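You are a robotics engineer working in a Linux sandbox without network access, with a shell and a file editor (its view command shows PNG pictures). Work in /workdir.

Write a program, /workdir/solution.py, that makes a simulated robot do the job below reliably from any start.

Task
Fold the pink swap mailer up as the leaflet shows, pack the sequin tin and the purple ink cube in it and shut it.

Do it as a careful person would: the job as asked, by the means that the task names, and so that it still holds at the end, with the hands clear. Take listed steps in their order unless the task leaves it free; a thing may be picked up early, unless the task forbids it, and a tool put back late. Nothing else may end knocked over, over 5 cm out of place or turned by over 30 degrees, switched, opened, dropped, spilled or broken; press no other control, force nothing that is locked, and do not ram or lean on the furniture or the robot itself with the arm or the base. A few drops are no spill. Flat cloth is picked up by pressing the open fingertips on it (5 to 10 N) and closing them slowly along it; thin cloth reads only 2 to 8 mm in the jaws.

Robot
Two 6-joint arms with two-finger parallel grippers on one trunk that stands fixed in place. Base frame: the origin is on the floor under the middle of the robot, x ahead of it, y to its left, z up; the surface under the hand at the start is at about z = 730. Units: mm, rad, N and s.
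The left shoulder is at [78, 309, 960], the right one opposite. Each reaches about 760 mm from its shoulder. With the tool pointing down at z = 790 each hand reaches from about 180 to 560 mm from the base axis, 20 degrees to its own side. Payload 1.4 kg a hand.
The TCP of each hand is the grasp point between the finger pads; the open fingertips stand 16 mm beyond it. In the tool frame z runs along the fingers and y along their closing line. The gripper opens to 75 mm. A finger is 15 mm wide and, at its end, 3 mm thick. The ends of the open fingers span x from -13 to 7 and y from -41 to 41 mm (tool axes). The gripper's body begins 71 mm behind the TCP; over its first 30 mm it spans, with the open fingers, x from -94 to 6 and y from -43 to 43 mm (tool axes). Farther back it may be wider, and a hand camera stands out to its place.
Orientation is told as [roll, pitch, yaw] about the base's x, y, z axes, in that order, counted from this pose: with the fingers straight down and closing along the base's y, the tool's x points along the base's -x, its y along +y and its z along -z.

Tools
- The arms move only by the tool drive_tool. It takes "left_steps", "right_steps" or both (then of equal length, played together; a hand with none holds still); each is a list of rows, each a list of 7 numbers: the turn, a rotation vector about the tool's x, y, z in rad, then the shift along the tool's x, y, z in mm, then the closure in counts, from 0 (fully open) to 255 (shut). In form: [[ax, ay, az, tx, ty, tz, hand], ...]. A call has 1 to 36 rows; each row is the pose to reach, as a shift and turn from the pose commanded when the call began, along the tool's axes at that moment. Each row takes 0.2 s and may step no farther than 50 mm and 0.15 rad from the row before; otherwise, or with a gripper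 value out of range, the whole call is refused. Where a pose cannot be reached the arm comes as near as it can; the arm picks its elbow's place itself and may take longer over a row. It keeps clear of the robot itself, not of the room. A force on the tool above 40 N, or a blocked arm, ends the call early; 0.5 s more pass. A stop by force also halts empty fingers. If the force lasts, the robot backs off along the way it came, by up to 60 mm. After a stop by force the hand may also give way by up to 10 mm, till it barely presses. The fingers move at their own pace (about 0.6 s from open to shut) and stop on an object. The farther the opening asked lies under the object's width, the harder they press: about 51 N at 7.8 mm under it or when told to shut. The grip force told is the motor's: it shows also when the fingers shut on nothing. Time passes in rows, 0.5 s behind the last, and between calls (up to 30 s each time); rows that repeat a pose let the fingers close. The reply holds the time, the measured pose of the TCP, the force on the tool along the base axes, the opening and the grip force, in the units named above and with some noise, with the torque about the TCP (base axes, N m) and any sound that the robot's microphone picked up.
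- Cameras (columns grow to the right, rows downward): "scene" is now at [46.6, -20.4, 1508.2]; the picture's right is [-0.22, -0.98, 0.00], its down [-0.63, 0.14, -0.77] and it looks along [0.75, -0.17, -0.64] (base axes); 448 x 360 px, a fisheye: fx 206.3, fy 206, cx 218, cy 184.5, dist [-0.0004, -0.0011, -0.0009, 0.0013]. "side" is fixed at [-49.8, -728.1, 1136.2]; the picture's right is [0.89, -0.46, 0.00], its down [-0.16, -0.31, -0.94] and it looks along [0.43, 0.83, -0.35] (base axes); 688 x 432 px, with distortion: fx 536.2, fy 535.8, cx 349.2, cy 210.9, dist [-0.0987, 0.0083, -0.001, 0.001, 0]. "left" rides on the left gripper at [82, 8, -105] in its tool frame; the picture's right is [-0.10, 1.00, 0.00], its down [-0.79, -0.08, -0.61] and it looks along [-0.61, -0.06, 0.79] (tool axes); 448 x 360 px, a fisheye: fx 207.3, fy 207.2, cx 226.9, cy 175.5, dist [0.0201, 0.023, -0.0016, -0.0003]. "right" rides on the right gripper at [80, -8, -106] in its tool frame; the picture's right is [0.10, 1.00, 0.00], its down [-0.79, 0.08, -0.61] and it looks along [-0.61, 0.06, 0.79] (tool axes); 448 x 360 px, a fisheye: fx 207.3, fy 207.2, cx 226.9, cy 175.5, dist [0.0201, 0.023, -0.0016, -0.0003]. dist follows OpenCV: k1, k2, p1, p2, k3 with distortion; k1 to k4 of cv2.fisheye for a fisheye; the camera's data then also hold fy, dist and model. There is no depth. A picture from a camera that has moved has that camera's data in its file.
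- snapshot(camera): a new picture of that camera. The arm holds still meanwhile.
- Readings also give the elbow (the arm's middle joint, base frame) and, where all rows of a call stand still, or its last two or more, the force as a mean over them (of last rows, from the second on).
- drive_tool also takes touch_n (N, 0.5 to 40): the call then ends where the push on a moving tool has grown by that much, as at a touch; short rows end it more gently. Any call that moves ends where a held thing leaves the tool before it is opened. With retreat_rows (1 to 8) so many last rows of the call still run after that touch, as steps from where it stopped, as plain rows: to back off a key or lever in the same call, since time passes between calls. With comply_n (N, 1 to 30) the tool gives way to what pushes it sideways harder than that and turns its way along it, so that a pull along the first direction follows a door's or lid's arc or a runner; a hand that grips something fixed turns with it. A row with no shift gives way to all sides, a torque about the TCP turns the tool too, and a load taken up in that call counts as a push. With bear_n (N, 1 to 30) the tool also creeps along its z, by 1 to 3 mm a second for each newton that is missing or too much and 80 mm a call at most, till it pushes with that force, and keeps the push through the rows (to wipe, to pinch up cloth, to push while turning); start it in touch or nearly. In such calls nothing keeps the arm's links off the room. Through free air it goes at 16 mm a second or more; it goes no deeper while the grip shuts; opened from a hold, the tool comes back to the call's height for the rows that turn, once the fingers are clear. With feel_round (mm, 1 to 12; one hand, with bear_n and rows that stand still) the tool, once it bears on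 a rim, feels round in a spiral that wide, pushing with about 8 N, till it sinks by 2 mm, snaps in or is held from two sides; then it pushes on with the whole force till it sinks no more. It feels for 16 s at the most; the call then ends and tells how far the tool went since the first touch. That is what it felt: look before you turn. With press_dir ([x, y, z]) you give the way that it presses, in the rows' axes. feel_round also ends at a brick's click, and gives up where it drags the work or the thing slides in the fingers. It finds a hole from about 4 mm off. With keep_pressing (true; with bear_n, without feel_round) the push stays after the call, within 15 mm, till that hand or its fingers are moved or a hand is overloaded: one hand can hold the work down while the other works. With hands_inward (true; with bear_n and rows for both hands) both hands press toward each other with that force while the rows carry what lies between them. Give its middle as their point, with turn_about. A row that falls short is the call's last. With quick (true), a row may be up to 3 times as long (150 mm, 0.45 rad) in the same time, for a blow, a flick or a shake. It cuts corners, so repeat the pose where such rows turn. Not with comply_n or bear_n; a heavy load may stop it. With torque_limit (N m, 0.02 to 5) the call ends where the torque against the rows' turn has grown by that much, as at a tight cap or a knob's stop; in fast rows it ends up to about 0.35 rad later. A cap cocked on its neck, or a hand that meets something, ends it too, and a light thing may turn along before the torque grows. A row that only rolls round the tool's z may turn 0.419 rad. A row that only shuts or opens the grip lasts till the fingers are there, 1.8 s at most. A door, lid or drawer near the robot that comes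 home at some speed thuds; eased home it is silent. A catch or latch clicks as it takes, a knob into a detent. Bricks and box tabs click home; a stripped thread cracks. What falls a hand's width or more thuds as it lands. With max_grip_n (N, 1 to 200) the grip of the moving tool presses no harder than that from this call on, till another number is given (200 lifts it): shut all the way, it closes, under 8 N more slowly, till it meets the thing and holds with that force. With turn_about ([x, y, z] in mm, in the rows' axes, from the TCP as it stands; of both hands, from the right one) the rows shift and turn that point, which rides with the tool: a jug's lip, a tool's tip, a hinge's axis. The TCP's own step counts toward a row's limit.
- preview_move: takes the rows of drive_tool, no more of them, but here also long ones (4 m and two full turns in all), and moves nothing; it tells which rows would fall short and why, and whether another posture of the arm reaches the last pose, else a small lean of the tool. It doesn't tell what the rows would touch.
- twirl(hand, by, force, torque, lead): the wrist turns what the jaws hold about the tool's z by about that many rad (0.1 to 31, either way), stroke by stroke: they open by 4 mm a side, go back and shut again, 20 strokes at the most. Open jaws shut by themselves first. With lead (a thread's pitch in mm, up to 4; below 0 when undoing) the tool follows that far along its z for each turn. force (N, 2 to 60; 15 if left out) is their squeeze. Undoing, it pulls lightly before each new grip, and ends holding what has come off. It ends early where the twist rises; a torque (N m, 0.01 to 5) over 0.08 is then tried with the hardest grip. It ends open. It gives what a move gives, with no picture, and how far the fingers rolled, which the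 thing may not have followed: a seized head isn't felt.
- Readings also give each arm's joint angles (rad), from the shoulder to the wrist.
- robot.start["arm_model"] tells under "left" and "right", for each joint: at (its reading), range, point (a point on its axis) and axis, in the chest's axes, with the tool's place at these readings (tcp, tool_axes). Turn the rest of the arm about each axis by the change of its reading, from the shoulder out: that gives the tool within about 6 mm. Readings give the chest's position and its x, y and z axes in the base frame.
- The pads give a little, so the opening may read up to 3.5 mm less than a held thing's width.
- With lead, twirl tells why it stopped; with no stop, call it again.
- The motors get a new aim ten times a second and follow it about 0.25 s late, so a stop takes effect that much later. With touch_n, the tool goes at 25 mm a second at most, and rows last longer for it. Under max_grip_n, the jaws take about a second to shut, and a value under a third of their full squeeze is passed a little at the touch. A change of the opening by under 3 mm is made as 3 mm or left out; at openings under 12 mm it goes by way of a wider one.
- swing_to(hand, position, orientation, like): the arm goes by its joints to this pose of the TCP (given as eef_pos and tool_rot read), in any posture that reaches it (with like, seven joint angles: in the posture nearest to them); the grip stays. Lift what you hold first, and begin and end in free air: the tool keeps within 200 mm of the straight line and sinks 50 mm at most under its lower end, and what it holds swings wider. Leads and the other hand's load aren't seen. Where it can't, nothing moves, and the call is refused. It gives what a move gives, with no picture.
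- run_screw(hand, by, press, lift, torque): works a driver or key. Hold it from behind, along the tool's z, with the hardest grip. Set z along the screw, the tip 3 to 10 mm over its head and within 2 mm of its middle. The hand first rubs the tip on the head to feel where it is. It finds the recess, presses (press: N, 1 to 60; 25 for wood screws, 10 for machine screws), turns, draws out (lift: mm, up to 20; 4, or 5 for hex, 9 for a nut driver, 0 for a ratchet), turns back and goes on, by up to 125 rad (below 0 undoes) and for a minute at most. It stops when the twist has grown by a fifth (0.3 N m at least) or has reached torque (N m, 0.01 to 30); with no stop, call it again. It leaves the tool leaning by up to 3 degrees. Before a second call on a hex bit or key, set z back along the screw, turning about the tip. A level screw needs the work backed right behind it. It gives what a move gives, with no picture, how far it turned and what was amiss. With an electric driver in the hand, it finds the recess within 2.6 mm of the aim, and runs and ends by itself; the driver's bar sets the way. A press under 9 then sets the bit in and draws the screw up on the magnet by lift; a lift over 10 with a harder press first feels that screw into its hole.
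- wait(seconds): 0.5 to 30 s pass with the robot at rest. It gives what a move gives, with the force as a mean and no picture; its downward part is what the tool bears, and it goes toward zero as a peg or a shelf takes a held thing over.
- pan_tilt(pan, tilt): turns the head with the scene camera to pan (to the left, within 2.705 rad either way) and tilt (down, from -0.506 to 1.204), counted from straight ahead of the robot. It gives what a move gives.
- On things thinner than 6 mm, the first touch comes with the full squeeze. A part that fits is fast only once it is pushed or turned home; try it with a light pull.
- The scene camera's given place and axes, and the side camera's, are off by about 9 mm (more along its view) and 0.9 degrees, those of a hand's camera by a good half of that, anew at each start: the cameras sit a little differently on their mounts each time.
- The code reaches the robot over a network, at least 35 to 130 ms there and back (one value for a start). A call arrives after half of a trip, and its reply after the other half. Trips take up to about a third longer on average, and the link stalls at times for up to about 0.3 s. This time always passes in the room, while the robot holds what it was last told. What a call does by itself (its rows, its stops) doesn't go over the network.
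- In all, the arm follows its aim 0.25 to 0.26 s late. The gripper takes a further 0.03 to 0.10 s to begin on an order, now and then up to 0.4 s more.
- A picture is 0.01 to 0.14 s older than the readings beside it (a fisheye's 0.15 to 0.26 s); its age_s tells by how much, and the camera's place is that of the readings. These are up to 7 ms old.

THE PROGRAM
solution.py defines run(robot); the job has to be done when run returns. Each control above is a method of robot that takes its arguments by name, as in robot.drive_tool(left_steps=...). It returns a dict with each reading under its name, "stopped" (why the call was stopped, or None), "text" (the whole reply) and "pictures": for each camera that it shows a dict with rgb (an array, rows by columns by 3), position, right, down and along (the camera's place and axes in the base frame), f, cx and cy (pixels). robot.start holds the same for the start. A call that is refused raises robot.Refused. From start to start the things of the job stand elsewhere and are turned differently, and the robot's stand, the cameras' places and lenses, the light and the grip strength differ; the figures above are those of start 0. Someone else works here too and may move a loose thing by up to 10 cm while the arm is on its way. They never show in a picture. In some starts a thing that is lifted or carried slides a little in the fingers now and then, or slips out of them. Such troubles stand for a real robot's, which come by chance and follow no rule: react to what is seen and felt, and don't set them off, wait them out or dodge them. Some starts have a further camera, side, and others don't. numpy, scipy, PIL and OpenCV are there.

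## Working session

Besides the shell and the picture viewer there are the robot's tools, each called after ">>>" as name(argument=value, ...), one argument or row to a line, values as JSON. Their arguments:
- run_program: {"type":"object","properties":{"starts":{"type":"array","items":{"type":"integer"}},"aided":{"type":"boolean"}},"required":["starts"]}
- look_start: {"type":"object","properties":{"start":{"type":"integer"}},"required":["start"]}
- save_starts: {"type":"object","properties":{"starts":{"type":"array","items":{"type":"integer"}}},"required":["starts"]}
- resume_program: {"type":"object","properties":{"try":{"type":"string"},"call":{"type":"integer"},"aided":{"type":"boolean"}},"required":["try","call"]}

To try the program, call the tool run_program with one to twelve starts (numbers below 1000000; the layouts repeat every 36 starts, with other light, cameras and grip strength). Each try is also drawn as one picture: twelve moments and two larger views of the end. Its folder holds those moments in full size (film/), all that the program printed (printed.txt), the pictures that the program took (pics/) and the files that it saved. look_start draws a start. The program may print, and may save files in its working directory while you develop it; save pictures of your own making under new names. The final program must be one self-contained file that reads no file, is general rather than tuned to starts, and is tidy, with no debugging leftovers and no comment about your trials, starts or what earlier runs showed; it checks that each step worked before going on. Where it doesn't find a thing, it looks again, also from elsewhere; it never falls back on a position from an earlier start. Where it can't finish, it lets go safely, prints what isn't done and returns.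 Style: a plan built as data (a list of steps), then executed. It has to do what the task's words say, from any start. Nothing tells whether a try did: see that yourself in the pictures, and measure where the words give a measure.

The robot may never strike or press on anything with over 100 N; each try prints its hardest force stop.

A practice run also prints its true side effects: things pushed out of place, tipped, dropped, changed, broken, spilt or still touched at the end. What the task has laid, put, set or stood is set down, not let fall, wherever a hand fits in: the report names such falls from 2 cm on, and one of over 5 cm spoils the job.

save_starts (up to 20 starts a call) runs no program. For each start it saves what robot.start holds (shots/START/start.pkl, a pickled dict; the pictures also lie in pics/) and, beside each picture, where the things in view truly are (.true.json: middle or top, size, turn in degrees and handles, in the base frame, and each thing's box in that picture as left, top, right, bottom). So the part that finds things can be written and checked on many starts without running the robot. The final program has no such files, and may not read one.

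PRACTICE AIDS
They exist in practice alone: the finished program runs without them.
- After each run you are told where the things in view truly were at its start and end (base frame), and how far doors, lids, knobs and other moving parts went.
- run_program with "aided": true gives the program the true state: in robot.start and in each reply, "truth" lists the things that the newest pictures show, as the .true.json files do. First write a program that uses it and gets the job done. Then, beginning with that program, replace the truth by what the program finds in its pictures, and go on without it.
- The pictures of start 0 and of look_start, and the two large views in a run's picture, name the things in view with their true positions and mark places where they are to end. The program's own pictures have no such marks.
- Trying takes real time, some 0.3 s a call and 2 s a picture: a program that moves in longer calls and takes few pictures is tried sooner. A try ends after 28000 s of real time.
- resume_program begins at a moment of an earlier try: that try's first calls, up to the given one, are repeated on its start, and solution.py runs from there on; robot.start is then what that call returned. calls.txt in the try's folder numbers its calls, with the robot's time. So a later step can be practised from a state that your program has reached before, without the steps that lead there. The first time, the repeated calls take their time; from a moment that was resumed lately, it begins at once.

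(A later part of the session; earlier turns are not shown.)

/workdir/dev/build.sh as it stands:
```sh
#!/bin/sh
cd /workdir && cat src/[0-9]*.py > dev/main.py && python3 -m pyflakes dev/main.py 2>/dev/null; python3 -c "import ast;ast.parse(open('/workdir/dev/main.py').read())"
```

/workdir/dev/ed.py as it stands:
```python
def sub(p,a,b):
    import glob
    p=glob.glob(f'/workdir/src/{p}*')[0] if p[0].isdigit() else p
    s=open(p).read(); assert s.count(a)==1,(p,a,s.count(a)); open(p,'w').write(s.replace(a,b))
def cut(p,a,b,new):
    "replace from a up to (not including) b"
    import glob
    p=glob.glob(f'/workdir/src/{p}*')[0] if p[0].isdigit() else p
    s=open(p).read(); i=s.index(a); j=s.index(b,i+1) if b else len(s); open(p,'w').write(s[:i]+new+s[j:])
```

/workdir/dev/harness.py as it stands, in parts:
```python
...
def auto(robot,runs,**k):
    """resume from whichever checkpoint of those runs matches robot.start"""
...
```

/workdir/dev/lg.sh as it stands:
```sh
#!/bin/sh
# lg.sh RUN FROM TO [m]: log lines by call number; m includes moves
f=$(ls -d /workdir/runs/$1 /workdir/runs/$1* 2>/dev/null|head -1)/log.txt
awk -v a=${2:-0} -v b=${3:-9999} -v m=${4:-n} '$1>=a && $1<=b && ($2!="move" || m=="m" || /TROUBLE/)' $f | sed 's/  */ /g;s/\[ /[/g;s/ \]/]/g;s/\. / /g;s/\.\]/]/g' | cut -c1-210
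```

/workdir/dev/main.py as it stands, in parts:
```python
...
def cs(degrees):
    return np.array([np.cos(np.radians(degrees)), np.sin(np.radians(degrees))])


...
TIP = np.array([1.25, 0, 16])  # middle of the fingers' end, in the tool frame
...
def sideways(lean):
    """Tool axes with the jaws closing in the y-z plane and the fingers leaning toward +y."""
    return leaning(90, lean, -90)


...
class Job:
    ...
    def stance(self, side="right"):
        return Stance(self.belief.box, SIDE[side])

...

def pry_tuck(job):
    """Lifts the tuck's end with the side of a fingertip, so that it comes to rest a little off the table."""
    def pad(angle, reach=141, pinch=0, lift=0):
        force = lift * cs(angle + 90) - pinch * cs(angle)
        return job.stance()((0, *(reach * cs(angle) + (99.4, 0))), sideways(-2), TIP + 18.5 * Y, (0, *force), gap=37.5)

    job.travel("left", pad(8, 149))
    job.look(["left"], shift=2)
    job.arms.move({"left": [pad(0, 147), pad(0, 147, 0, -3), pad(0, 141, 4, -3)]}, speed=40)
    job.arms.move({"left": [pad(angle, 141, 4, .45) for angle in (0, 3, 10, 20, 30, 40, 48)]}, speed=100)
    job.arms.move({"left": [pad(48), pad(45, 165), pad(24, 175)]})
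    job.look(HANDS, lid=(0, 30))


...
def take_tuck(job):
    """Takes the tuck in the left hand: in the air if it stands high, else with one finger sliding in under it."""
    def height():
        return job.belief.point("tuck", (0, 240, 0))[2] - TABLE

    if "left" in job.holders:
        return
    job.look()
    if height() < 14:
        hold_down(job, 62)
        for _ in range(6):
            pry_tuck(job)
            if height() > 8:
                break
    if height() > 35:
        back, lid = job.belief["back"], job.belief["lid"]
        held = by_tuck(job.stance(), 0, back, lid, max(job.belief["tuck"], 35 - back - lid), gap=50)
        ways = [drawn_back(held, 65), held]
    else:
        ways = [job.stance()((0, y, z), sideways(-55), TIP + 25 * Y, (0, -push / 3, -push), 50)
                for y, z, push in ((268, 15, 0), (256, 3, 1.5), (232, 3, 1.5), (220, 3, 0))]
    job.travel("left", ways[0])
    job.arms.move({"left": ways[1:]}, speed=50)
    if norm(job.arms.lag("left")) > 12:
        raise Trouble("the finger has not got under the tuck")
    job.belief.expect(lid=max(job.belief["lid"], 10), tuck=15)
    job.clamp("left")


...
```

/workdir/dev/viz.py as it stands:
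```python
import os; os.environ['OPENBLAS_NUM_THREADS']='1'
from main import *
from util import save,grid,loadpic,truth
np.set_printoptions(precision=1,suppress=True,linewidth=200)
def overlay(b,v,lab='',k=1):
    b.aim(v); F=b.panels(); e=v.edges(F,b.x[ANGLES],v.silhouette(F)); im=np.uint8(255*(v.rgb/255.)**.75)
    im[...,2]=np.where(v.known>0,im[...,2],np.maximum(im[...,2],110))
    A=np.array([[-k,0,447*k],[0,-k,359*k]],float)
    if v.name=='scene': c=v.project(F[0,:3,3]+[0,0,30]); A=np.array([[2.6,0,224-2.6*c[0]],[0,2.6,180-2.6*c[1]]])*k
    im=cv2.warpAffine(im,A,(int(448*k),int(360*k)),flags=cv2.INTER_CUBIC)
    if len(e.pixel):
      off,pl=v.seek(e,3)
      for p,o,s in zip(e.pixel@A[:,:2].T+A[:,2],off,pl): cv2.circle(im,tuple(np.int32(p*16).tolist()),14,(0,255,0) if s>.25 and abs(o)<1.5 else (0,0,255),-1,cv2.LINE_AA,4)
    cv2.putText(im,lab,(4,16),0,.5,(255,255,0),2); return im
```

```bash
cd /workdir; python3 - <<'EOF'
import sys; sys.path.insert(0,'dev')
from ed import *
sub('84','def pry_tuck(job):','def pry_tuck(job, lean):')
sub('84','''        force = lift * cs(angle + 90) - pinch * cs(angle)
        return job.stance()((0, *(reach * cs(angle) + (99.4, 0))), sideways(-2), TIP + 18.5 * Y, (0, *force), gap=37.5)
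''','''        point, force = reach * cs(angle) + (99.4, 0), lift * cs(angle + 90) - pinch * cs(angle)
        return job.stance()((0, *point), sideways(-lean), TIP + 18.5 * Y, (0, *force), gap=37.5)
''')
sub('84','''        for _ in range(6):
            pry_tuck(job)
''','''        for lean in (9, 7, 12, 5, 15, 3):
            pry_tuck(job, lean)
''')
EOF
sh dev/build.sh; cat > solution.py <<'EOF'
import sys; sys.path.insert(0,'/workdir/dev')
import harness
def run(robot): harness.auto(robot,'08[35]',first=9,until=10)
EOF
```

```text
(no output)
```

>>> resume_program(
  try="085_start234",
  call=106,
  aided=true,
)

```text
start 234: the program ran to its end; ended at 266 s after 50 calls; force stops 0; side effects: none; picture: runs/088_start234/film.png
truly, at the start (base frame, mm): pink swap mailer middle [376.0, 54.0, 731.0], turned -42.0 degrees; sequin tin middle [362.0, -210.0, 739.0], turned -15.0 degrees; pink swap mailer inside top [378.0, 57.0, 732.0], turned -42.0 degrees; purple ink cube middle [563.0, 340.0, 739.0], turned 92.0 degrees; pink swap mailer front wall middle [326.0, -2.0, 731.0], turned to 0.0 degrees (shut 90.0, open 0.0); teal pennant middle [332.0, 635.0, 738.0], turned -90.0 degrees; pink swap mailer right front ear middle [401.0, -68.0, 731.0], turned to -0.0 degrees (shut 90.0, open 0.0); purple pennant middle [402.0, 610.0, 738.0], turned -90.0 degrees; pink swap mailer right outer wall middle [454.0, -17.0, 731.0], turned to -0.0 degrees (shut 90.0, open 0.0); pink swap mailer right wall top middle [473.0, -34.0, 731.0], turned to -0.0 degrees (shut 90.0, open 0.0); pink swap mailer left front ear middle [252.0, 66.0, 731.0], turned to -0.0 degrees (shut 90.0, open 0.0); yellow pennant middle [402.0, 685.0, 738.0],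 turned -90.0 degrees; pink swap mailer right inner wall middle [492.0, -51.0, 731.0], turned to -0.0 degrees (shut 90.0, open 0.0); pink pennant middle [332.0, 735.0, 738.0], turned -90.0 degrees; letter r sticker middle [472.0, 635.0, 738.0], turned -90.0 degrees; beige release board middle [437.0, 682.0, 732.0], turned -90.0 degrees
truly, at the end (base frame, mm): pink swap mailer middle [404.0, -7.0, 731.0], turned 2.0 degrees; sequin tin middle [315.0, -290.0, 739.0], turned 16.0 degrees; pink swap mailer inside top [403.0, -3.0, 732.0], turned 2.0 degrees; purple ink cube middle [563.0, 340.0, 739.0], turned 92.0 degrees; pink swap mailer front wall middle [407.0, -79.0, 743.0], turned to 31.0 degrees (shut 90.0, open 0.0); pink swap mailer tuck flap middle [397.0, 156.0, 854.0], turned to -0.6 degrees (shut 90.0, open 0.0); pink swap mailer back wall middle [401.0, 64.0, 744.0], turned to 33.7 degrees (shut 90.0, open 0.0); pink swap mailer left front ear middle [306.0, -82.0, 743.0], turned to 0.1 degrees (shut 90.0, open 0.0); pink swap mailer left outer wall middle [299.0, -12.0, 731.0], turned to 0.6 degrees (shut 90.0, open 0.0); pink swap mailer right front ear middle [507.0, -73.0, 743.0], turned to 0.1 degrees (shut 90.0, open 0.0); pink swap mailer left wall top middle [272.0, -13.0, 732.0], turned to -0.0 degrees (shut 90.0, open 0.0); pink swap mailer right outer wall middle [509.0, -3.0, 731.0], turned to 0.6 degrees (shut 90.0, open 0.0); pink swap mailer left back ear middle [301.0, 58.0, 743.0], turned to 0.1 degrees (shut 90.0, open 0.0); pink swap mailer lid middle [399.0, 114.0, 797.0], turned to 19.1 degrees (shut 90.0, open 0.0); pink swap mailer right back ear middle [501.0, 66.0, 743.0], turned to 0.1 degrees (shut 90.0, open 0.0); pink swap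 mailer left inner wall middle [247.0, -14.0, 732.0], turned to -0.0 degrees (shut 90.0, open 0.0)
truly, parts that move: pink swap mailer front wall turns from 90 (shut) to 0 (open) degrees: 0 at the start, 0 to 56.6 on the way, 31 at the end; pink swap mailer right front ear turns from 90 (shut) to 0 (open) degrees: -0 at the start, -0 to 0.1 on the way, 0.1 at the end; pink swap mailer right outer wall turns from 90 (shut) to 0 (open) degrees: -0 at the start, -0 to 0.6 on the way, 0.6 at the end; pink swap mailer right wall top turns from 90 (shut) to 0 (open) degrees: -0 at the start, -0 to -0 on the way, 0 at the end; pink swap mailer left front ear turns from 90 (shut) to 0 (open) degrees: -0 at the start, -0 to 0.1 on the way, 0.1 at the end; pink swap mailer right inner wall turns from 90 (shut) to 0 (open) degrees: -0 at the start, -0 to -0 on the way, -0 at the end; pink swap mailer tuck flap turns from 90 (shut) to 0 (open) degrees: 0 at the start, -10 to 21.2 on the way, -0.6 at the end; pink swap mailer left lid wing turns from 90 (shut) to 0 (open) degrees: 0.1 at the start, 0.1 to 0.1 on the way, 0.1 at the end
resume 085_start234 ck_106.pkl 0.66
```

```bash
cd /workdir; sh dev/lg.sh 088 0 999 m
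```

```text
106 STEP 9 crease the front wall
110 look take_tuck:1301 lrs [0.99] [402 -2 4] d [-5.6 4 -0.2] 
112 move press:990 r lag [4.9 4.3 3.5] F [-1.2 -1.1 19.9] g 0.0
115 look pry_tuck:1280 l [0.98] [402 -2 4] d [-5.5 3.6 -0.3] 
116 move pry_tuck:1281 l lag [0.4 3.9 -0.3] F [2.1 3.3 1.4] g 37.8
117 move pry_tuck:1282 l lag [0.3 13.4 4.2] F [0.6 -0 -0.5] g 37.4
118 move pry_tuck:1283 l lag [-0.6 0 -1.5] F [0.1 -0.4 0.6] g 37.4
121 look pry_tuck:1284 lr [0.94] [401 -3 4] d [-6.9 2.8 0] L=-0/0 
124 look pry_tuck:1280 l [0.99] [401 -3 4] d [-6.6 3.4 -0.1] L=0/0 
125 move pry_tuck:1281 l lag [-0.3 3.9 0.3] F [-0.8 4 2] g 37.8
126 move pry_tuck:1282 l lag [-1.2 0.8 5.4] F [1 2 0] g 37.8
127 move pry_tuck:1283 l lag [-2.3 0.2 -0.9] F [0 0.5 0.1] g 37.4
130 look pry_tuck:1284 lr [0.95] [402 -3 4] d [-6.3 2.9 0.3] L=15/16 
132 move take_tuck:1316 l lag [-1.6 -1.8 -0.8] F [0.5 -0.4 0.4] g 49.7
134 move let_go:1008 r lag [1.8 -0.3 2.9] F [2.2 1.5 -0.3] g 0.0
136 move press:990 r lag [5.2 3.2 0.7] F [-0.9 -1.2 22.5] g 0.0
137 move crease_front:1328 l lag [-2 -0.9 -1.8] F [-0.8 1.7 -2.7] g 1.1
139 move crease_front:1331 l lag [-2.9 -2.2 -0.2] F [-0.7 1.2 0.5] g 1.1
140 move let_go:1008 r lag [-1.8 -0.2 0.4] F [1.1 0 -1.2] g 0.0
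141 move crease_front:1333 l lag [0.7 2.5 -3.4] F [0.1 -0.7 0.8] g 1.1
144 look crease_front:1335 rs [0.96] [399 -4 3] d [-3.8 4.6 0.1] F=28/31 B=-1/0 L=24/23 T=15/14 
144 STEP 10 crease the back wall
146 move press:990 r lag [3.8 4.4 0.5] F [0.3 -1.9 21.6] g 0.0
147 move crease_back:1343 l lag [-2.8 -5.2 -2.8] F [-2.4 2.5 -4.5] g 1.1
148 move crease_back:1345 l lag [-1.4 -0.5 -1.9] F [1.2 0.4 0.1] g 1.1
149 move let_go:1003 l lag [-1.5 -0.6 -1.9] F [0.7 0.6 0.4] g 1.1
151 move let_go:1008 l lag [2.1 -0.3 0.9] F [0.6 -0.6 -1.7] g 23.0
152 move let_go:1008 r lag [-2.4 -2.2 1.8] F [1.8 1.4 -1.3] g 0.0
156 look crease_back:1349 lrs [0.96] [400 -3 3] d [-4.3 4.1 0.7] F=32/31 B=34/34 L=20/19 T=-2/-1 
156 END sim 266 real 146 cpu 3 pics 14
```

```bash
cd /workdir; python3 - <<'EOF'
import sys; sys.path.insert(0,'dev')
from ed import *
sub('84','(9, 7, 12, 5, 15, 3)','(7, 9, 5, 12, 3, 15)')
EOF
sh dev/build.sh; cp dev/wrap.py solution.py; cat solution.py
```

```text
import sys; sys.path.insert(0,'/workdir/dev')
import harness
def run(robot): harness.run(robot)
```

>>> run_program(
  starts=[234,532,29,30,31,32,33,35,38,40,43,44],
  aided=true,
)

```text
start 234: the program ran to its end; ended at 947 s after 492 calls; force stops 0; side effects: none; picture: runs/089_start234/film.png
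truly, at the start (base frame, mm): pink swap mailer middle [376.0, 54.0, 731.0], turned -42.0 degrees; sequin tin middle [362.0, -210.0, 739.0], turned -15.0 degrees; pink swap mailer inside top [378.0, 57.0, 732.0], turned -42.0 degrees; purple ink cube middle [563.0, 340.0, 739.0], turned 92.0 degrees; pink swap mailer front wall middle [326.0, -2.0, 731.0], turned to 0.0 degrees (shut 90.0, open 0.0); teal pennant middle [332.0, 635.0, 738.0], turned -90.0 degrees; pink swap mailer right front ear middle [401.0, -68.0, 731.0], turned to -0.0 degrees (shut 90.0, open 0.0); purple pennant middle [402.0, 610.0, 738.0], turned -90.0 degrees; pink swap mailer right outer wall middle [454.0, -17.0, 731.0], turned to -0.0 degrees (shut 90.0, open 0.0); pink swap mailer right wall top middle [473.0, -34.0, 731.0], turned to -0.0 degrees (shut 90.0, open 0.0); pink swap mailer left front ear middle [252.0, 66.0, 731.0], turned to -0.0 degrees (shut 90.0, open 0.0); yellow pennant middle [402.0, 685.0, 738.0], turned -90.0 degrees; pink swap mailer right inner wall middle [492.0, -51.0, 731.0], turned to -0.0 degrees (shut 90.0, open 0.0); pink pennant middle [332.0, 735.0, 738.0], turned -90.0 degrees; letter r sticker middle [472.0, 635.0, 738.0], turned -90.0 degrees; beige release board middle [437.0, 682.0, 732.0], turned -90.0 degrees
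truly, at the end (base frame, mm): pink swap mailer middle [426.0, -2.0, 731.0], turned -92.0 degrees; sequin tin middle [420.0, -28.0, 741.0], turned 63.0 degrees; pink swap mailer inside top [430.0, -3.0, 732.0], turned -92.0 degrees; purple ink cube middle [425.0, 22.0, 741.0], turned 89.0 degrees; purple pennant middle [402.0, 610.0, 738.0], turned -90.0 degrees; teal pennant middle [332.0, 635.0, 738.0], turned -90.0 degrees; letter r sticker middle [472.0, 635.0, 738.0], turned -90.0 degrees; yellow pennant middle [402.0, 685.0, 738.0], turned -90.0 degrees; beige release board middle [437.0, 682.0, 732.0], turned -90.0 degrees; letter t sticker middle [542.0, 610.0, 738.0], turned -90.0 degrees; pink swap mailer left wall top middle [428.0, 76.0, 779.0], turned to 88.0 degrees (shut 90.0, open 0.0); pink swap mailer right wall top middle [423.0, -81.0, 779.0], turned to 88.2 degrees (shut 90.0, open 0.0); pink swap mailer left front ear middle [399.0, 77.0, 754.0], turned to 89.4 degrees (shut 90.0, open 0.0); pink swap mailer right front ear middle [394.0, -80.0, 754.0], turned to 89.4 degrees (shut 90.0, open 0.0); pink swap mailer left outer wall middle [428.0, 79.0, 755.0], turned to 89.4 degrees (shut 90.0, open 0.0); pink swap mailer right outer wall middle [423.0, -83.0, 755.0], turned to 89.4 degrees (shut 90.0, open 0.0)
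truly, parts that move: pink swap mailer front wall turns from 90 (shut) to 0 (open) degrees: 0 at the start, 0 to 90.8 on the way, 89 at the end; pink swap mailer right front ear turns from 90 (shut) to 0 (open) degrees: -0 at the start, -0.3 to 156.5 on the way, 89.4 at the end; pink swap mailer right outer wall turns from 90 (shut) to 0 (open) degrees: -0 at the start, -0 to 90.5 on the way, 89.4 at the end; pink swap mailer right wall top turns from 90 (shut) to 0 (open) degrees: -0 at the start, -0 to 102.4 on the way, 88.2 at the end; pink swap mailer left front ear turns from 90 (shut) to 0 (open) degrees: -0 at the start, -0 to 154.7 on the way, 89.4 at the end; pink swap mailer right inner wall turns from 90 (shut) to 0 (open) degrees: -0 at the start, -0 to 108.8 on the way, 90.9 at the end; pink swap mailer left outer wall turns from 90 (shut) to 0 (open) degrees: -0 at the start, -0 to 90.5 on the way, 89.4 at the end; pink swap mailer left lid wing turns from 90 (shut) to 0 (open) degrees: 0 at the start, 0 to 162.7 on the way, 95.1 at the end

start 532: the program ran to its end; ended at 973 s after 542 calls; force stops 2, the hardest at 40 N; side effects: none; picture: runs/089_start532/film.png
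truly, at the start (base frame, mm): pink swap mailer middle [439.0, 38.0, 731.0], turned 100.0 degrees; sequin tin middle [486.0, -278.0, 739.0], turned -21.0 degrees; pink swap mailer inside top [435.0, 38.0, 732.0], turned 100.0 degrees; purple ink cube middle [502.0, 332.0, 739.0], turned 163.0 degrees; pink swap mailer left lid wing middle [306.0, -76.0, 731.0], turned to 0.0 degrees (shut 90.0, open 0.0); pink swap mailer right back ear middle [349.0, 124.0, 731.0], turned to 0.0 degrees (shut 90.0, open 0.0); pink swap mailer left back ear middle [384.0, -73.0, 731.0], turned to 0.0 degrees (shut 90.0, open 0.0); pink swap mailer right wall top middle [416.0, 168.0, 731.0], turned to -0.0 degrees (shut 90.0, open 0.0); pink swap mailer right inner wall middle [412.0, 193.0, 731.0], turned to -0.0 degrees (shut 90.0, open 0.0); pink swap mailer right outer wall middle [421.0, 142.0, 731.0], turned to -0.0 degrees (shut 90.0, open 0.0); pink swap mailer right lid wing middle [275.0, 101.0, 731.0], turned to 0.0 degrees (shut 90.0, open 0.0); pink swap mailer lid middle [292.0, 13.0, 731.0], turned to -0.0 degrees (shut 90.0, open 0.0); pink swap mailer back wall middle [365.0, 25.0, 731.0], turned to -0.0 degrees (shut 90.0, open 0.0); pink swap mailer left outer wall middle [457.0, -65.0, 731.0], turned to -0.0 degrees (shut 90.0, open 0.0); pink swap mailer left wall top middle [461.0, -91.0, 731.0], turned to -0.0 degrees (shut 90.0, open 0.0); pink swap mailer right front ear middle [494.0, 150.0, 731.0], turned to -0.0 degrees (shut 90.0, open 0.0)
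truly, at the end (base frame, mm): pink swap mailer middle [356.0, 80.0, 731.0], turned -128.0 degrees; sequin tin middle [328.0, 63.0, 741.0], turned -63.0 degrees; pink swap mailer inside top [359.0, 78.0, 732.0], turned -128.0 degrees; purple ink cube middle [363.0, 108.0, 741.0], turned 145.0 degrees; purple pennant middle [352.0, 560.0, 738.0], turned -90.0 degrees; teal pennant middle [282.0, 585.0, 738.0], turned -90.0 degrees; letter r sticker middle [422.0, 585.0, 738.0], turned -90.0 degrees; yellow pennant middle [352.0, 635.0, 738.0], turned -90.0 degrees; pink swap mailer left front ear middle [382.0, 160.0, 753.0], turned to 89.4 degrees (shut 90.0, open 0.0); beige release board middle [387.0, 632.0, 732.0], turned -90.0 degrees; letter t sticker middle [492.0, 560.0, 738.0], turned -90.0 degrees; pink swap mailer left lid wing middle [414.0, 124.0, 823.0], turned to 97.2 degrees (shut 90.0, open 0.0); pink swap mailer left wall top middle [405.0, 142.0, 779.0], turned to 89.5 degrees (shut 90.0, open 0.0); pink swap mailer tuck flap middle [355.0, 81.0, 873.0], turned to 75.1 degrees (shut 90.0, open 0.0); pink swap mailer left outer wall middle [406.0, 144.0, 755.0], turned to 89.4 degrees (shut 90.0, open 0.0); pink swap mailer left inner wall middle [403.0, 140.0, 756.0], turned to 89.6 degrees (shut 90.0, open 0.0)
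truly, parts that move: pink swap mailer left lid wing turns from 90 (shut) to 0 (open) degrees: 0 at the start, 0 to 166.5 on the way, 97.2 at the end; pink swap mailer right back ear turns from 90 (shut) to 0 (open) degrees: 0 at the start, -57.4 to 144.9 on the way, 89.4 at the end; pink swap mailer left back ear turns from 90 (shut) to 0 (open) degrees: 0 at the start, -61.6 to 146.7 on the way, 89.4 at the end; pink swap mailer right wall top turns from 90 (shut) to 0 (open) degrees: -0 at the start, -0 to 103.4 on the way, 88.3 at the end; pink swap mailer right inner wall turns from 90 (shut) to 0 (open) degrees: -0 at the start, -0.1 to 101.7 on the way, 90.8 at the end; pink swap mailer right outer wall turns from 90 (shut) to 0 (open) degrees: -0 at the start, -0 to 90.5 on the way, 89.4 at the end; pink swap mailer right lid wing turns from 90 (shut) to 0 (open) degrees: 0 at the start, 0 to 168.6 on the way, 98.5 at the end; pink swap mailer lid turns from 90 (shut) to 0 (open) degrees: -0 at the start, -33.2 to 50.1 on the way, 17.8 at the end
141 crease the front wall: stopped in row 4 (right hand): the force on the tool passed its limit at 40 N (the readings are from after the stop); the commanded pose is now the measured one
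159 crease the front wall: stopped in row 3 (right hand): the force on the tool passed its limit at 40 N (the readings are from after the stop); the commanded pose is now the measured one
528 shut the lid: it did not come out as it should
531 shut the lid: the left hand cannot reach there
542 shut the lid: the left hand cannot reach there
FAILED 26 shut the lid

start 29: the program ran to its end; ended at 960 s after 503 calls; force stops 0; side effects: none; picture: runs/089_start29/film.png
truly, at the start (base frame, mm): pink swap mailer middle [465.0, -80.0, 731.0], turned -84.0 degrees; sequin tin middle [578.0, -253.0, 739.0], turned 176.0 degrees; pink swap mailer inside top [469.0, -80.0, 732.0], turned -84.0 degrees; purple ink cube middle [473.0, 266.0, 739.0], turned 49.0 degrees; pink swap mailer left inner wall middle [449.0, 76.0, 731.0], turned to -0.0 degrees (shut 90.0, open 0.0); pink swap mailer left wall top middle [452.0, 50.0, 731.0], turned to -0.0 degrees (shut 90.0, open 0.0); pink swap mailer left front ear middle [382.0, 12.0, 731.0], turned to -0.0 degrees (shut 90.0, open 0.0); pink swap mailer left outer wall middle [455.0, 24.0, 731.0], turned to -0.0 degrees (shut 90.0, open 0.0); pink swap mailer left back ear middle [528.0, 27.0, 731.0], turned to 0.0 degrees (shut 90.0, open 0.0); pink swap mailer front wall middle [391.0, -88.0, 731.0], turned to 0.0 degrees (shut 90.0, open 0.0); pink swap mailer left lid wing middle [606.0, 24.0, 731.0], turned to 0.0 degrees (shut 90.0, open 0.0); pink swap mailer back wall middle [540.0, -73.0, 731.0], turned to -0.0 degrees (shut 90.0, open 0.0); pink swap mailer lid middle [613.0, -65.0, 731.0], turned to -0.0 degrees (shut 90.0, open 0.0); pink swap mailer right front ear middle [402.0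, -187.0, 731.0], turned to -0.0 degrees (shut 90.0, open 0.0); pink swap mailer right outer wall middle [476.0, -185.0, 731.0], turned to -0.0 degrees (shut 90.0, open 0.0); pink swap mailer right back ear middle [548.0, -173.0, 731.0], turned to 0.0 degrees (shut 90.0, open 0.0)
truly, at the end (base frame, mm): pink swap mailer middle [426.0, 11.0, 731.0], turned -93.0 degrees; sequin tin middle [411.0, -15.0, 741.0], turned 168.0 degrees; pink swap mailer inside top [430.0, 11.0, 732.0], turned -93.0 degrees; purple ink cube middle [425.0, 36.0, 741.0], turned 87.0 degrees; teal pennant middle [382.0, 535.0, 738.0], turned -90.0 degrees; purple pennant middle [452.0, 510.0, 738.0], turned -90.0 degrees; yellow pennant middle [452.0, 585.0, 738.0], turned -90.0 degrees; pink pennant middle [382.0, 635.0, 738.0], turned -90.0 degrees; letter r sticker middle [522.0, 535.0, 738.0], turned -90.0 degrees; beige release board middle [487.0, 582.0, 732.0], turned -90.0 degrees; letter t sticker middle [592.0, 510.0, 738.0], turned -90.0 degrees; pink swap mailer left wall top middle [431.0, 89.0, 779.0], turned to 88.7 degrees (shut 90.0, open 0.0); pink swap mailer left front ear middle [401.0, 91.0, 754.0], turned to 89.4 degrees (shut 90.0, open 0.0); letter c sticker middle [522.0, 635.0, 738.0], turned -90.0 degrees; pink swap mailer left outer wall middle [431.0, 92.0, 755.0], turned to 89.4 degrees (shut 90.0, open 0.0); pink swap mailer right wall top middle [422.0, -68.0, 779.0], turned to 88.6 degrees (shut 90.0, open 0.0)
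truly, parts that move: pink swap mailer left inner wall turns from 90 (shut) to 0 (open) degrees: -0 at the start, -0 to 105 on the way, 90.5 at the end; pink swap mailer left wall top turns from 90 (shut) to 0 (open) degrees: -0 at the start, -0 to 102.1 on the way, 88.7 at the end; pink swap mailer left front ear turns from 90 (shut) to 0 (open) degrees: -0 at the start, -0 to 155.5 on the way, 89.4 at the end; pink swap mailer left outer wall turns from 90 (shut) to 0 (open) degrees: -0 at the start, -0 to 90.5 on the way, 89.4 at the end; pink swap mailer left back ear turns from 90 (shut) to 0 (open) degrees: 0 at the start, -60.4 to 146.7 on the way, 89.4 at the end; pink swap mailer front wall turns from 90 (shut) to 0 (open) degrees: 0 at the start, 0 to 91 on the way, 89.1 at the end; pink swap mailer left lid wing turns from 90 (shut) to 0 (open) degrees: 0 at the start, 0 to 162.8 on the way, 95.1 at the end; pink swap mailer back wall turns from 90 (shut) to 0 (open) degrees: -0 at the start, -0.1 to 157.5 on the way, 91.4 at the end

start 30: the program ran to its end; ended at 962 s after 508 calls; force stops 0; side effects: none; picture: runs/089_start30/film.png
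truly, at the start (base frame, mm): pink swap mailer middle [407.0, 107.0, 731.0], turned 179.0 degrees; sequin tin middle [422.0, -187.0, 739.0], turned -19.0 degrees; pink swap mailer inside top [407.0, 103.0, 732.0], turned 179.0 degrees; purple ink cube middle [591.0, 332.0, 739.0], turned -96.0 degrees; teal pennant middle [332.0, 535.0, 738.0], turned -90.0 degrees; pink pennant middle [332.0, 635.0, 738.0], turned -90.0 degrees; purple pennant middle [402.0, 510.0, 738.0], turned -90.0 degrees; yellow pennant middle [402.0, 585.0, 738.0], turned -90.0 degrees; beige release board middle [437.0, 582.0, 732.0], turned -90.0 degrees; letter r sticker middle [472.0, 535.0, 738.0], turned -90.0 degrees; letter c sticker middle [472.0, 635.0, 738.0], turned -90.0 degrees; pink swap mailer tuck flap middle [403.0, -113.0, 731.0], turned to -0.0 degrees (shut 90.0, open 0.0); letter t sticker middle [542.0, 510.0, 738.0], turned -90.0 degrees; letter u sticker middle [542.0, 585.0, 738.0], turned -90.0 degrees; pink swap mailer right front ear middle [308.0, 182.0, 731.0], turned to -0.0 degrees (shut 90.0, open 0.0); pink swap mailer right lid wing middle [315.0, -43.0, 731.0], turned to 0.0 degrees (shut 90.0, open 0.0)
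truly, at the end (base frame, mm): pink swap mailer middle [428.0, 11.0, 731.0], turned -93.0 degrees; sequin tin middle [420.0, -16.0, 741.0], turned -37.0 degrees; pink swap mailer inside top [432.0, 11.0, 732.0], turned -93.0 degrees; purple ink cube middle [426.0, 34.0, 741.0], turned -93.0 degrees; teal pennant middle [332.0, 535.0, 738.0], turned -90.0 degrees; purple pennant middle [402.0, 510.0, 738.0], turned -90.0 degrees; yellow pennant middle [402.0, 585.0, 738.0], turned -90.0 degrees; letter r sticker middle [472.0, 535.0, 738.0], turned -90.0 degrees; beige release board middle [437.0, 582.0, 732.0], turned -90.0 degrees; pink pennant middle [332.0, 635.0, 738.0], turned -90.0 degrees; letter t sticker middle [542.0, 510.0, 738.0], turned -90.0 degrees; letter c sticker middle [472.0, 635.0, 738.0], turned -90.0 degrees; letter u sticker middle [542.0, 585.0, 738.0], turned -90.0 degrees; pink swap mailer left wall top middle [432.0, 89.0, 779.0], turned to 89.0 degrees (shut 90.0, open 0.0); pink swap mailer left front ear middle [402.0, 91.0, 754.0], turned to 89.4 degrees (shut 90.0, open 0.0); pink swap mailer left outer wall middle [432.0, 92.0, 755.0], turned to 89.4 degrees (shut 90.0, open 0.0)
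truly, parts that move: pink swap mailer tuck flap turns from 90 (shut) to 0 (open) degrees: -0 at the start, -11.4 to 120.9 on the way, 88.6 at the end; pink swap mailer right front ear turns from 90 (shut) to 0 (open) degrees: -0 at the start, -0.2 to 153.9 on the way, 89.4 at the end; pink swap mailer right lid wing turns from 90 (shut) to 0 (open) degrees: 0 at the start, 0 to 164.4 on the way, 96 at the end; pink swap mailer front wall turns from 90 (shut) to 0 (open) degrees: 0 at the start, 0 to 91 on the way, 89.1 at the end; pink swap mailer right outer wall turns from 90 (shut) to 0 (open) degrees: -0 at the start, -0 to 90.5 on the way, 89.4 at the end; pink swap mailer right wall top turns from 90 (shut) to 0 (open) degrees: -0 at the start, -0 to 103.2 on the way, 89.3 at the end; pink swap mailer back wall turns from 90 (shut) to 0 (open) degrees: -0 at the start, -0.1 to 155.5 on the way, 91.4 at the end; pink swap mailer left back ear turns from 90 (shut) to 0 (open) degrees: 0 at the start, -52.2 to 146.3 on the way, 89.4 at the end

start 31: the program ran to its end; ended at 1018 s after 509 calls; force stops 0; side effects: none; picture: runs/089_start31/film.png
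truly, at the start (base frame, mm): pink swap mailer middle [434.0, -27.0, 731.0], turned -83.0 degrees; sequin tin middle [434.0, -237.0, 739.0], turned 179.0 degrees; pink swap mailer inside top [438.0, -27.0, 732.0], turned -83.0 degrees; purple ink cube middle [526.0, 233.0, 739.0], turned -145.0 degrees; teal pennant middle [382.0, 535.0, 738.0], turned -90.0 degrees; purple pennant middle [452.0, 510.0, 738.0], turned -90.0 degrees; pink pennant middle [382.0, 635.0, 738.0], turned -90.0 degrees; yellow pennant middle [452.0, 585.0, 738.0], turned -90.0 degrees; beige release board middle [487.0, 582.0, 732.0], turned -90.0 degrees; letter r sticker middle [522.0, 535.0, 738.0], turned -90.0 degrees; letter c sticker middle [522.0, 635.0, 738.0], turned -90.0 degrees; pink swap mailer right inner wall middle [453.0, -183.0, 731.0], turned to -0.0 degrees (shut 90.0, open 0.0); letter t sticker middle [592.0, 510.0, 738.0], turned -90.0 degrees; pink swap mailer right front ear middle [373.0, -136.0, 731.0], turned to -0.0 degrees (shut 90.0, open 0.0); pink swap mailer right wall top middle [450.0, -158.0, 731.0], turned to -0.0 degrees (shut 90.0, open 0.0); letter u sticker middle [592.0, 585.0, 738.0], turned -90.0 degrees
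truly, at the end (base frame, mm): pink swap mailer middle [433.0, 1.0, 731.0], turned -93.0 degrees; sequin tin middle [422.0, -25.0, 741.0], turned 158.0 degrees; pink swap mailer inside top [437.0, 1.0, 732.0], turned -93.0 degrees; purple ink cube middle [428.0, 26.0, 741.0], turned 176.0 degrees; teal pennant middle [382.0, 535.0, 738.0], turned -90.0 degrees; purple pennant middle [452.0, 510.0, 738.0], turned -90.0 degrees; yellow pennant middle [452.0, 585.0, 738.0], turned -90.0 degrees; pink pennant middle [382.0, 635.0, 738.0], turned -90.0 degrees; letter r sticker middle [522.0, 535.0, 738.0], turned -90.0 degrees; beige release board middle [487.0, 582.0, 732.0], turned -90.0 degrees; letter t sticker middle [592.0, 510.0, 738.0], turned -90.0 degrees; letter c sticker middle [522.0, 635.0, 738.0], turned -90.0 degrees; pink swap mailer left wall top middle [438.0, 80.0, 779.0], turned to 89.9 degrees (shut 90.0, open 0.0); pink swap mailer left front ear middle [408.0, 82.0, 754.0], turned to 89.4 degrees (shut 90.0, open 0.0); pink swap mailer right wall top middle [428.0, -77.0, 779.0], turned to 88.5 degrees (shut 90.0, open 0.0); pink swap mailer left outer wall middle [438.0, 82.0, 755.0], turned to 89.4 degrees (shut 90.0, open 0.0)
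truly, parts that move: pink swap mailer right inner wall turns from 90 (shut) to 0 (open) degrees: -0 at the start, -0 to 107.5 on the way, 90.6 at the end; pink swap mailer right front ear turns from 90 (shut) to 0 (open) degrees: -0 at the start, -0 to 155.6 on the way, 89.4 at the end; pink swap mailer right wall top turns from 90 (shut) to 0 (open) degrees: -0 at the start, -0 to 103.3 on the way, 88.5 at the end; pink swap mailer right outer wall turns from 90 (shut) to 0 (open) degrees: -0 at the start, -0 to 90.5 on the way, 89.4 at the end; pink swap mailer right back ear turns from 90 (shut) to 0 (open) degrees: 0 at the start, -57.8 to 145.5 on the way, 89.4 at the end; pink swap mailer left inner wall turns from 90 (shut) to 0 (open) degrees: -0 at the start, -0.3 to 106.3 on the way, 89.3 at the end; pink swap mailer front wall turns from 90 (shut) to 0 (open) degrees: 0 at the start, 0 to 90.9 on the way, 89.1 at the end; pink swap mailer left front ear turns from 90 (shut) to 0 (open) degrees: -0 at the start, -0 to 158.1 on the way, 89.4 at the end

start 32: the program ran to its end; ended at 715 s after 469 calls; force stops 0; side effects: swap box back is still touched; picture: runs/089_start32/film.png
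truly, at the start (base frame, mm): pink swap mailer middle [444.0, -66.0, 731.0], turned -74.0 degrees; sequin tin middle [469.0, -313.0, 739.0], turned 29.0 degrees; pink swap mailer inside top [448.0, -65.0, 732.0], turned -74.0 degrees; purple ink cube middle [486.0, 201.0, 739.0], turned 80.0 degrees; teal pennant middle [432.0, 485.0, 738.0], turned -90.0 degrees; pink pennant middle [432.0, 585.0, 738.0], turned -90.0 degrees; purple pennant middle [502.0, 460.0, 738.0], turned -90.0 degrees; yellow pennant middle [502.0, 535.0, 738.0], turned -90.0 degrees; beige release board middle [537.0, 532.0, 732.0], turned -90.0 degrees; letter r sticker middle [572.0, 485.0, 738.0], turned -90.0 degrees; letter c sticker middle [572.0, 585.0, 738.0], turned -90.0 degrees; letter t sticker middle [642.0, 460.0, 738.0], turned -90.0 degrees; letter u sticker middle [642.0, 535.0, 738.0], turned -90.0 degrees; layout page middle [532.0, 800.0, 731.0], turned -90.0 degrees; pink swap mailer right front ear middle [401.0, -183.0, 731.0], turned to -0.0 degrees (shut 90.0, open 0.0)
truly, at the end (base frame, mm): pink swap mailer middle [413.0, -7.0, 731.0], turned 1.0 degrees; sequin tin middle [469.0, -313.0, 739.0], turned 29.0 degrees; pink swap mailer inside top [413.0, -3.0, 732.0], turned 1.0 degrees; purple ink cube middle [534.0, 303.0, 739.0], turned 88.0 degrees; pink swap mailer back wall middle [412.0, 68.0, 731.0], turned to 0.0 degrees (shut 90.0, open 0.0); pink swap mailer tuck flap middle [410.0, 212.0, 731.0], turned to 0.0 degrees (shut 90.0, open 0.0); pink swap mailer lid middle [411.0, 141.0, 731.0], turned to 0.0 degrees (shut 90.0, open 0.0); pink swap mailer left back ear middle [311.0, 64.0, 731.0], turned to 0.0 degrees (shut 90.0, open 0.0);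 pink swap mailer left outer wall middle [308.0, -9.0, 731.0], turned to -0.1 degrees (shut 90.0, open 0.0); pink swap mailer right back ear middle [512.0, 68.0, 731.0], turned to 0.1 degrees (shut 90.0, open 0.0); pink swap mailer left lid wing middle [321.0, 142.0, 731.0], turned to 0.1 degrees (shut 90.0, open 0.0); pink swap mailer front wall middle [414.0, -82.0, 731.0], turned to -0.0 degrees (shut 90.0, open 0.0); pink swap mailer right outer wall middle [518.0, -6.0, 731.0], turned to 0.0 degrees (shut 90.0, open 0.0); pink swap mailer right lid wing middle [500.0, 145.0, 731.0], turned to 0.0 degrees (shut 90.0, open 0.0); pink swap mailer left wall top middle [282.0, -10.0, 731.0], turned to -0.0 degrees (shut 90.0, open 0.0); pink swap mailer right wall top middle [544.0, -5.0, 731.0], turned to 0.1 degrees (shut 90.0, open 0.0)
truly, parts that move: pink swap mailer right front ear turns from 90 (shut) to 0 (open) degrees: -0 at the start, -0 to -0 on the way, 0 at the end; pink swap mailer right inner wall turns from 90 (shut) to 0 (open) degrees: -0 at the start, -0 to -0 on the way, 0 at the end; pink swap mailer right wall top turns from 90 (shut) to 0 (open) degrees: -0 at the start, -0 to 0.1 on the way, 0.1 at the end; pink swap mailer right outer wall turns from 90 (shut) to 0 (open) degrees: -0 at the start, -0 to -0 on the way, 0 at the end; pink swap mailer front wall turns from 90 (shut) to 0 (open) degrees: 0 at the start, 0 to 0 on the way, -0 at the end; pink swap mailer left front ear turns from 90 (shut) to 0 (open) degrees: -0 at the start, -0 to -0 on the way, -0 at the end; pink swap mailer left outer wall turns from 90 (shut) to 0 (open) degrees: -0 at the start, -0.1 to -0 on the way, -0.1 at the end; pink swap mailer left wall top turns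 from 90 (shut) to 0 (open) degrees: -0 at the start, -0 to -0 on the way, -0 at the end
181 crease the front wall: the left hand has missed the card
253 crease the front wall: the left hand has missed the card
325 crease the front wall: the left hand has missed the card
397 crease the front wall: the left hand has missed the card
469 crease the front wall: the left hand has missed the card
FAILED 9 crease the front wall

start 33: the program ran to its end; ended at 916 s after 497 calls; force stops 0; side effects: none; picture: runs/089_start33/film.png
truly, at the start (base frame, mm): pink swap mailer middle [441.0, 79.0, 731.0], turned -64.0 degrees; sequin tin middle [379.0, -125.0, 739.0], turned 172.0 degrees; pink swap mailer inside top [445.0, 80.0, 732.0], turned -64.0 degrees; purple ink cube middle [391.0, 367.0, 739.0], turned 115.0 degrees; pink swap mailer left inner wall middle [372.0, 220.0, 731.0], turned to -0.0 degrees (shut 90.0, open 0.0); pink swap mailer left wall top middle [384.0, 197.0, 731.0], turned to -0.0 degrees (shut 90.0, open 0.0); pink swap mailer left front ear middle [331.0, 137.0, 731.0], turned to -0.0 degrees (shut 90.0, open 0.0); pink swap mailer left outer wall middle [395.0, 173.0, 731.0], turned to -0.0 degrees (shut 90.0, open 0.0); pink swap mailer left back ear middle [463.0, 201.0, 731.0], turned to 0.0 degrees (shut 90.0, open 0.0); pink swap mailer front wall middle [374.0, 46.0, 731.0], turned to 0.0 degrees (shut 90.0, open 0.0); pink swap mailer left lid wing middle [537.0, 226.0, 731.0], turned to 0.0 degrees (shut 90.0, open 0.0); pink swap mailer back wall middle [509.0, 112.0, 731.0], turned to -0.0 degrees (shut 90.0, open 0.0); pink swap mailer lid middle [575.0, 144.0, 731.0], turned to -0.0 degrees (shut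 90.0, open 0.0); pink swap mailer right front ear middle [420.0, -44.0, 731.0], turned to -0.0 degrees (shut 90.0, open 0.0); pink swap mailer right outer wall middle [488.0, -16.0, 731.0], turned to -0.0 degrees (shut 90.0, open 0.0); pink swap mailer right back ear middle [551.0, 21.0, 731.0], turned to 0.0 degrees (shut 90.0, open 0.0)
truly, at the end (base frame, mm): pink swap mailer middle [418.0, 6.0, 731.0], turned -90.0 degrees; sequin tin middle [411.0, -22.0, 741.0], turned 137.0 degrees; pink swap mailer inside top [422.0, 6.0, 732.0], turned -90.0 degrees; purple ink cube middle [416.0, 30.0, 741.0], turned 92.0 degrees; teal pennant middle [382.0, 635.0, 738.0], turned -90.0 degrees; purple pennant middle [452.0, 610.0, 738.0], turned -90.0 degrees; pink swap mailer left wall top middle [418.0, 85.0, 779.0], turned to 89.4 degrees (shut 90.0, open 0.0); pink swap mailer left front ear middle [388.0, 85.0, 754.0], turned to 89.4 degrees (shut 90.0, open 0.0); pink swap mailer left outer wall middle [418.0, 87.0, 755.0], turned to 89.4 degrees (shut 90.0, open 0.0); yellow pennant middle [452.0, 685.0, 738.0], turned -90.0 degrees; pink swap mailer right wall top middle [419.0, -72.0, 779.0], turned to 88.5 degrees (shut 90.0, open 0.0); letter r sticker middle [522.0, 635.0, 738.0], turned -90.0 degrees; pink swap mailer left inner wall middle [418.0, 82.0, 756.0], turned to 89.8 degrees (shut 90.0, open 0.0); pink swap mailer right front ear middle [389.0, -73.0, 754.0], turned to 89.4 degrees (shut 90.0, open 0.0); pink swap mailer left lid wing middle [417.0, 78.0, 759.0], turned to 93.4 degrees (shut 90.0, open 0.0); pink swap mailer right outer wall middle [419.0, -75.0, 755.0], turned to 89.4 degrees (shut 90.0, open 0.0)
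truly, parts that move: pink swap mailer left inner wall turns from 90 (shut) to 0 (open) degrees: -0 at the start, -0.4 to 107.1 on the way, 89.8 at the end; pink swap mailer left wall top turns from 90 (shut) to 0 (open) degrees: -0 at the start, -0.5 to 100.1 on the way, 89.4 at the end; pink swap mailer left front ear turns from 90 (shut) to 0 (open) degrees: -0 at the start, -0 to 153.9 on the way, 89.4 at the end; pink swap mailer left outer wall turns from 90 (shut) to 0 (open) degrees: -0 at the start, -0 to 90.3 on the way, 89.4 at the end; pink swap mailer left back ear turns from 90 (shut) to 0 (open) degrees: 0 at the start, -63.8 to 146.9 on the way, 89.4 at the end; pink swap mailer front wall turns from 90 (shut) to 0 (open) degrees: 0 at the start, 0 to 90.6 on the way, 89.1 at the end; pink swap mailer left lid wing turns from 90 (shut) to 0 (open) degrees: 0 at the start, 0 to 159.9 on the way, 93.4 at the end; pink swap mailer back wall turns from 90 (shut) to 0 (open) degrees: -0 at the start, -0.1 to 158.5 on the way, 91.4 at the end

start 35: the program ran to its end; ended at 984 s after 514 calls; force stops 1, the hardest at 40 N; side effects: none; picture: runs/089_start35/film.png
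truly, at the start (base frame, mm): pink swap mailer middle [433.0, 102.0, 731.0], turned -23.0 degrees; sequin tin middle [421.0, -61.0, 739.0], turned 158.0 degrees; pink swap mailer inside top [434.0, 106.0, 732.0], turned -23.0 degrees; purple ink cube middle [417.0, 389.0, 739.0], turned -35.0 degrees; pink swap mailer left back ear middle [369.0, 208.0, 731.0], turned to 0.0 degrees (shut 90.0, open 0.0); pink swap mailer left inner wall middle [288.0, 163.0, 731.0], turned to -0.0 degrees (shut 90.0, open 0.0); pink swap mailer left wall top middle [312.0, 153.0, 731.0], turned to -0.0 degrees (shut 90.0, open 0.0); pink swap mailer left outer wall middle [336.0, 143.0, 731.0], turned to -0.0 degrees (shut 90.0, open 0.0); pink swap mailer left lid wing middle [408.0, 276.0, 731.0], turned to 0.0 degrees (shut 90.0, open 0.0); pink swap mailer left front ear middle [312.0, 73.0, 731.0], turned to -0.0 degrees (shut 90.0, open 0.0); pink swap mailer back wall middle [462.0, 171.0, 731.0], turned to -0.0 degrees (shut 90.0, open 0.0); pink swap mailer lid middle [490.0, 239.0, 731.0], turned to -0.0 degrees (shut 90.0, open 0.0); pink swap mailer tuck flap middle [518.0, 304.0, 731.0], turned to -0.0 degrees (shut 90.0, open 0.0); pink swap mailer front wall middle [404.0, 33.0, 731.0], turned to 0.0 degrees (shut 90.0, open 0.0); pink swap mailer right lid wing middle [574.0, 206.0, 731.0], turned to 0.0 degrees (shut 90.0, open 0.0); pink swap mailer right back ear middle [553.0, 131.0, 731.0], turned to 0.0 degrees (shut 90.0, open 0.0)
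truly, at the end (base frame, mm): pink swap mailer middle [415.0, 18.0, 731.0], turned -92.0 degrees; sequin tin middle [401.0, -5.0, 741.0], turned 131.0 degrees; pink swap mailer inside top [419.0, 18.0, 732.0], turned -92.0 degrees; purple ink cube middle [410.0, 46.0, 741.0], turned -91.0 degrees; teal pennant middle [382.0, 635.0, 738.0], turned -90.0 degrees; purple pennant middle [452.0, 610.0, 738.0], turned -90.0 degrees; pink swap mailer left wall top middle [417.0, 97.0, 779.0], turned to 89.6 degrees (shut 90.0, open 0.0); pink swap mailer left front ear middle [388.0, 98.0, 754.0], turned to 89.4 degrees (shut 90.0, open 0.0); pink swap mailer left outer wall middle [417.0, 99.0, 755.0], turned to 89.4 degrees (shut 90.0, open 0.0); yellow pennant middle [452.0, 685.0, 738.0], turned -90.0 degrees; pink swap mailer left inner wall middle [417.0, 94.0, 756.0], turned to 89.6 degrees (shut 90.0, open 0.0); letter r sticker middle [522.0, 635.0, 738.0], turned -90.0 degrees; pink swap mailer left lid wing middle [416.0, 89.0, 759.0], turned to 95.9 degrees (shut 90.0, open 0.0); pink swap mailer right wall top middle [413.0, -60.0, 779.0], turned to 88.2 degrees (shut 90.0, open 0.0); pink swap mailer right front ear middle [383.0, -59.0, 754.0], turned to 89.4 degrees (shut 90.0, open 0.0); pink swap mailer left back ear middle [446.0, 96.0, 753.0], turned to 89.4 degrees (shut 90.0, open 0.0)
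truly, parts that move: pink swap mailer left back ear turns from 90 (shut) to 0 (open) degrees: 0 at the start, -66.2 to 147.5 on the way, 89.4 at the end; pink swap mailer left inner wall turns from 90 (shut) to 0 (open) degrees: -0 at the start, -0 to 105.7 on the way, 89.6 at the end; pink swap mailer left wall top turns from 90 (shut) to 0 (open) degrees: -0 at the start, -0.1 to 101.4 on the way, 89.6 at the end; pink swap mailer left outer wall turns from 90 (shut) to 0 (open) degrees: -0 at the start, -0 to 90.5 on the way, 89.4 at the end; pink swap mailer left lid wing turns from 90 (shut) to 0 (open) degrees: 0 at the start, 0 to 163.9 on the way, 95.9 at the end; pink swap mailer left front ear turns from 90 (shut) to 0 (open) degrees: -0 at the start, -0 to 158 on the way, 89.4 at the end; pink swap mailer back wall turns from 90 (shut) to 0 (open) degrees: -0 at the start, -0.1 to 159.2 on the way, 91.5 at the end; pink swap mailer lid turns from 90 (shut) to 0 (open) degrees: -0 at the start, -35.8 to 90.9 on the way, 90.9 at the end
142 crease the front wall: stopped in row 4 (right hand): the force on the tool passed its limit at 40 N (the readings are from after the stop); the commanded pose is now the measured one

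start 38: the program ran to its end; ended at 946 s after 502 calls; force stops 0; side effects: none; picture: runs/089_start38/film.png
truly, at the start (base frame, mm): pink swap mailer middle [389.0, 26.0, 731.0], turned -57.0 degrees; sequin tin middle [431.0, -280.0, 739.0], turned 89.0 degrees; pink swap mailer inside top [393.0, 29.0, 732.0], turned -57.0 degrees; purple ink cube middle [520.0, 297.0, 739.0], turned 111.0 degrees; teal pennant middle [332.0, 485.0, 738.0], turned -90.0 degrees; pink pennant middle [332.0, 585.0, 738.0], turned -90.0 degrees; purple pennant middle [402.0, 460.0, 738.0], turned -90.0 degrees; yellow pennant middle [402.0, 535.0, 738.0], turned -90.0 degrees; beige release board middle [437.0, 532.0, 732.0], turned -90.0 degrees; letter r sticker middle [472.0, 485.0, 738.0], turned -90.0 degrees; letter c sticker middle [472.0, 585.0, 738.0], turned -90.0 degrees; letter t sticker middle [542.0, 460.0, 738.0], turned -90.0 degrees; letter u sticker middle [542.0, 535.0, 738.0], turned -90.0 degrees; pink swap mailer left inner wall middle [305.0, 159.0, 731.0], turned to -0.0 degrees (shut 90.0, open 0.0); pink swap mailer left wall top middle [319.0, 137.0, 731.0], turned to -0.0 degrees (shut 90.0, open 0.0)
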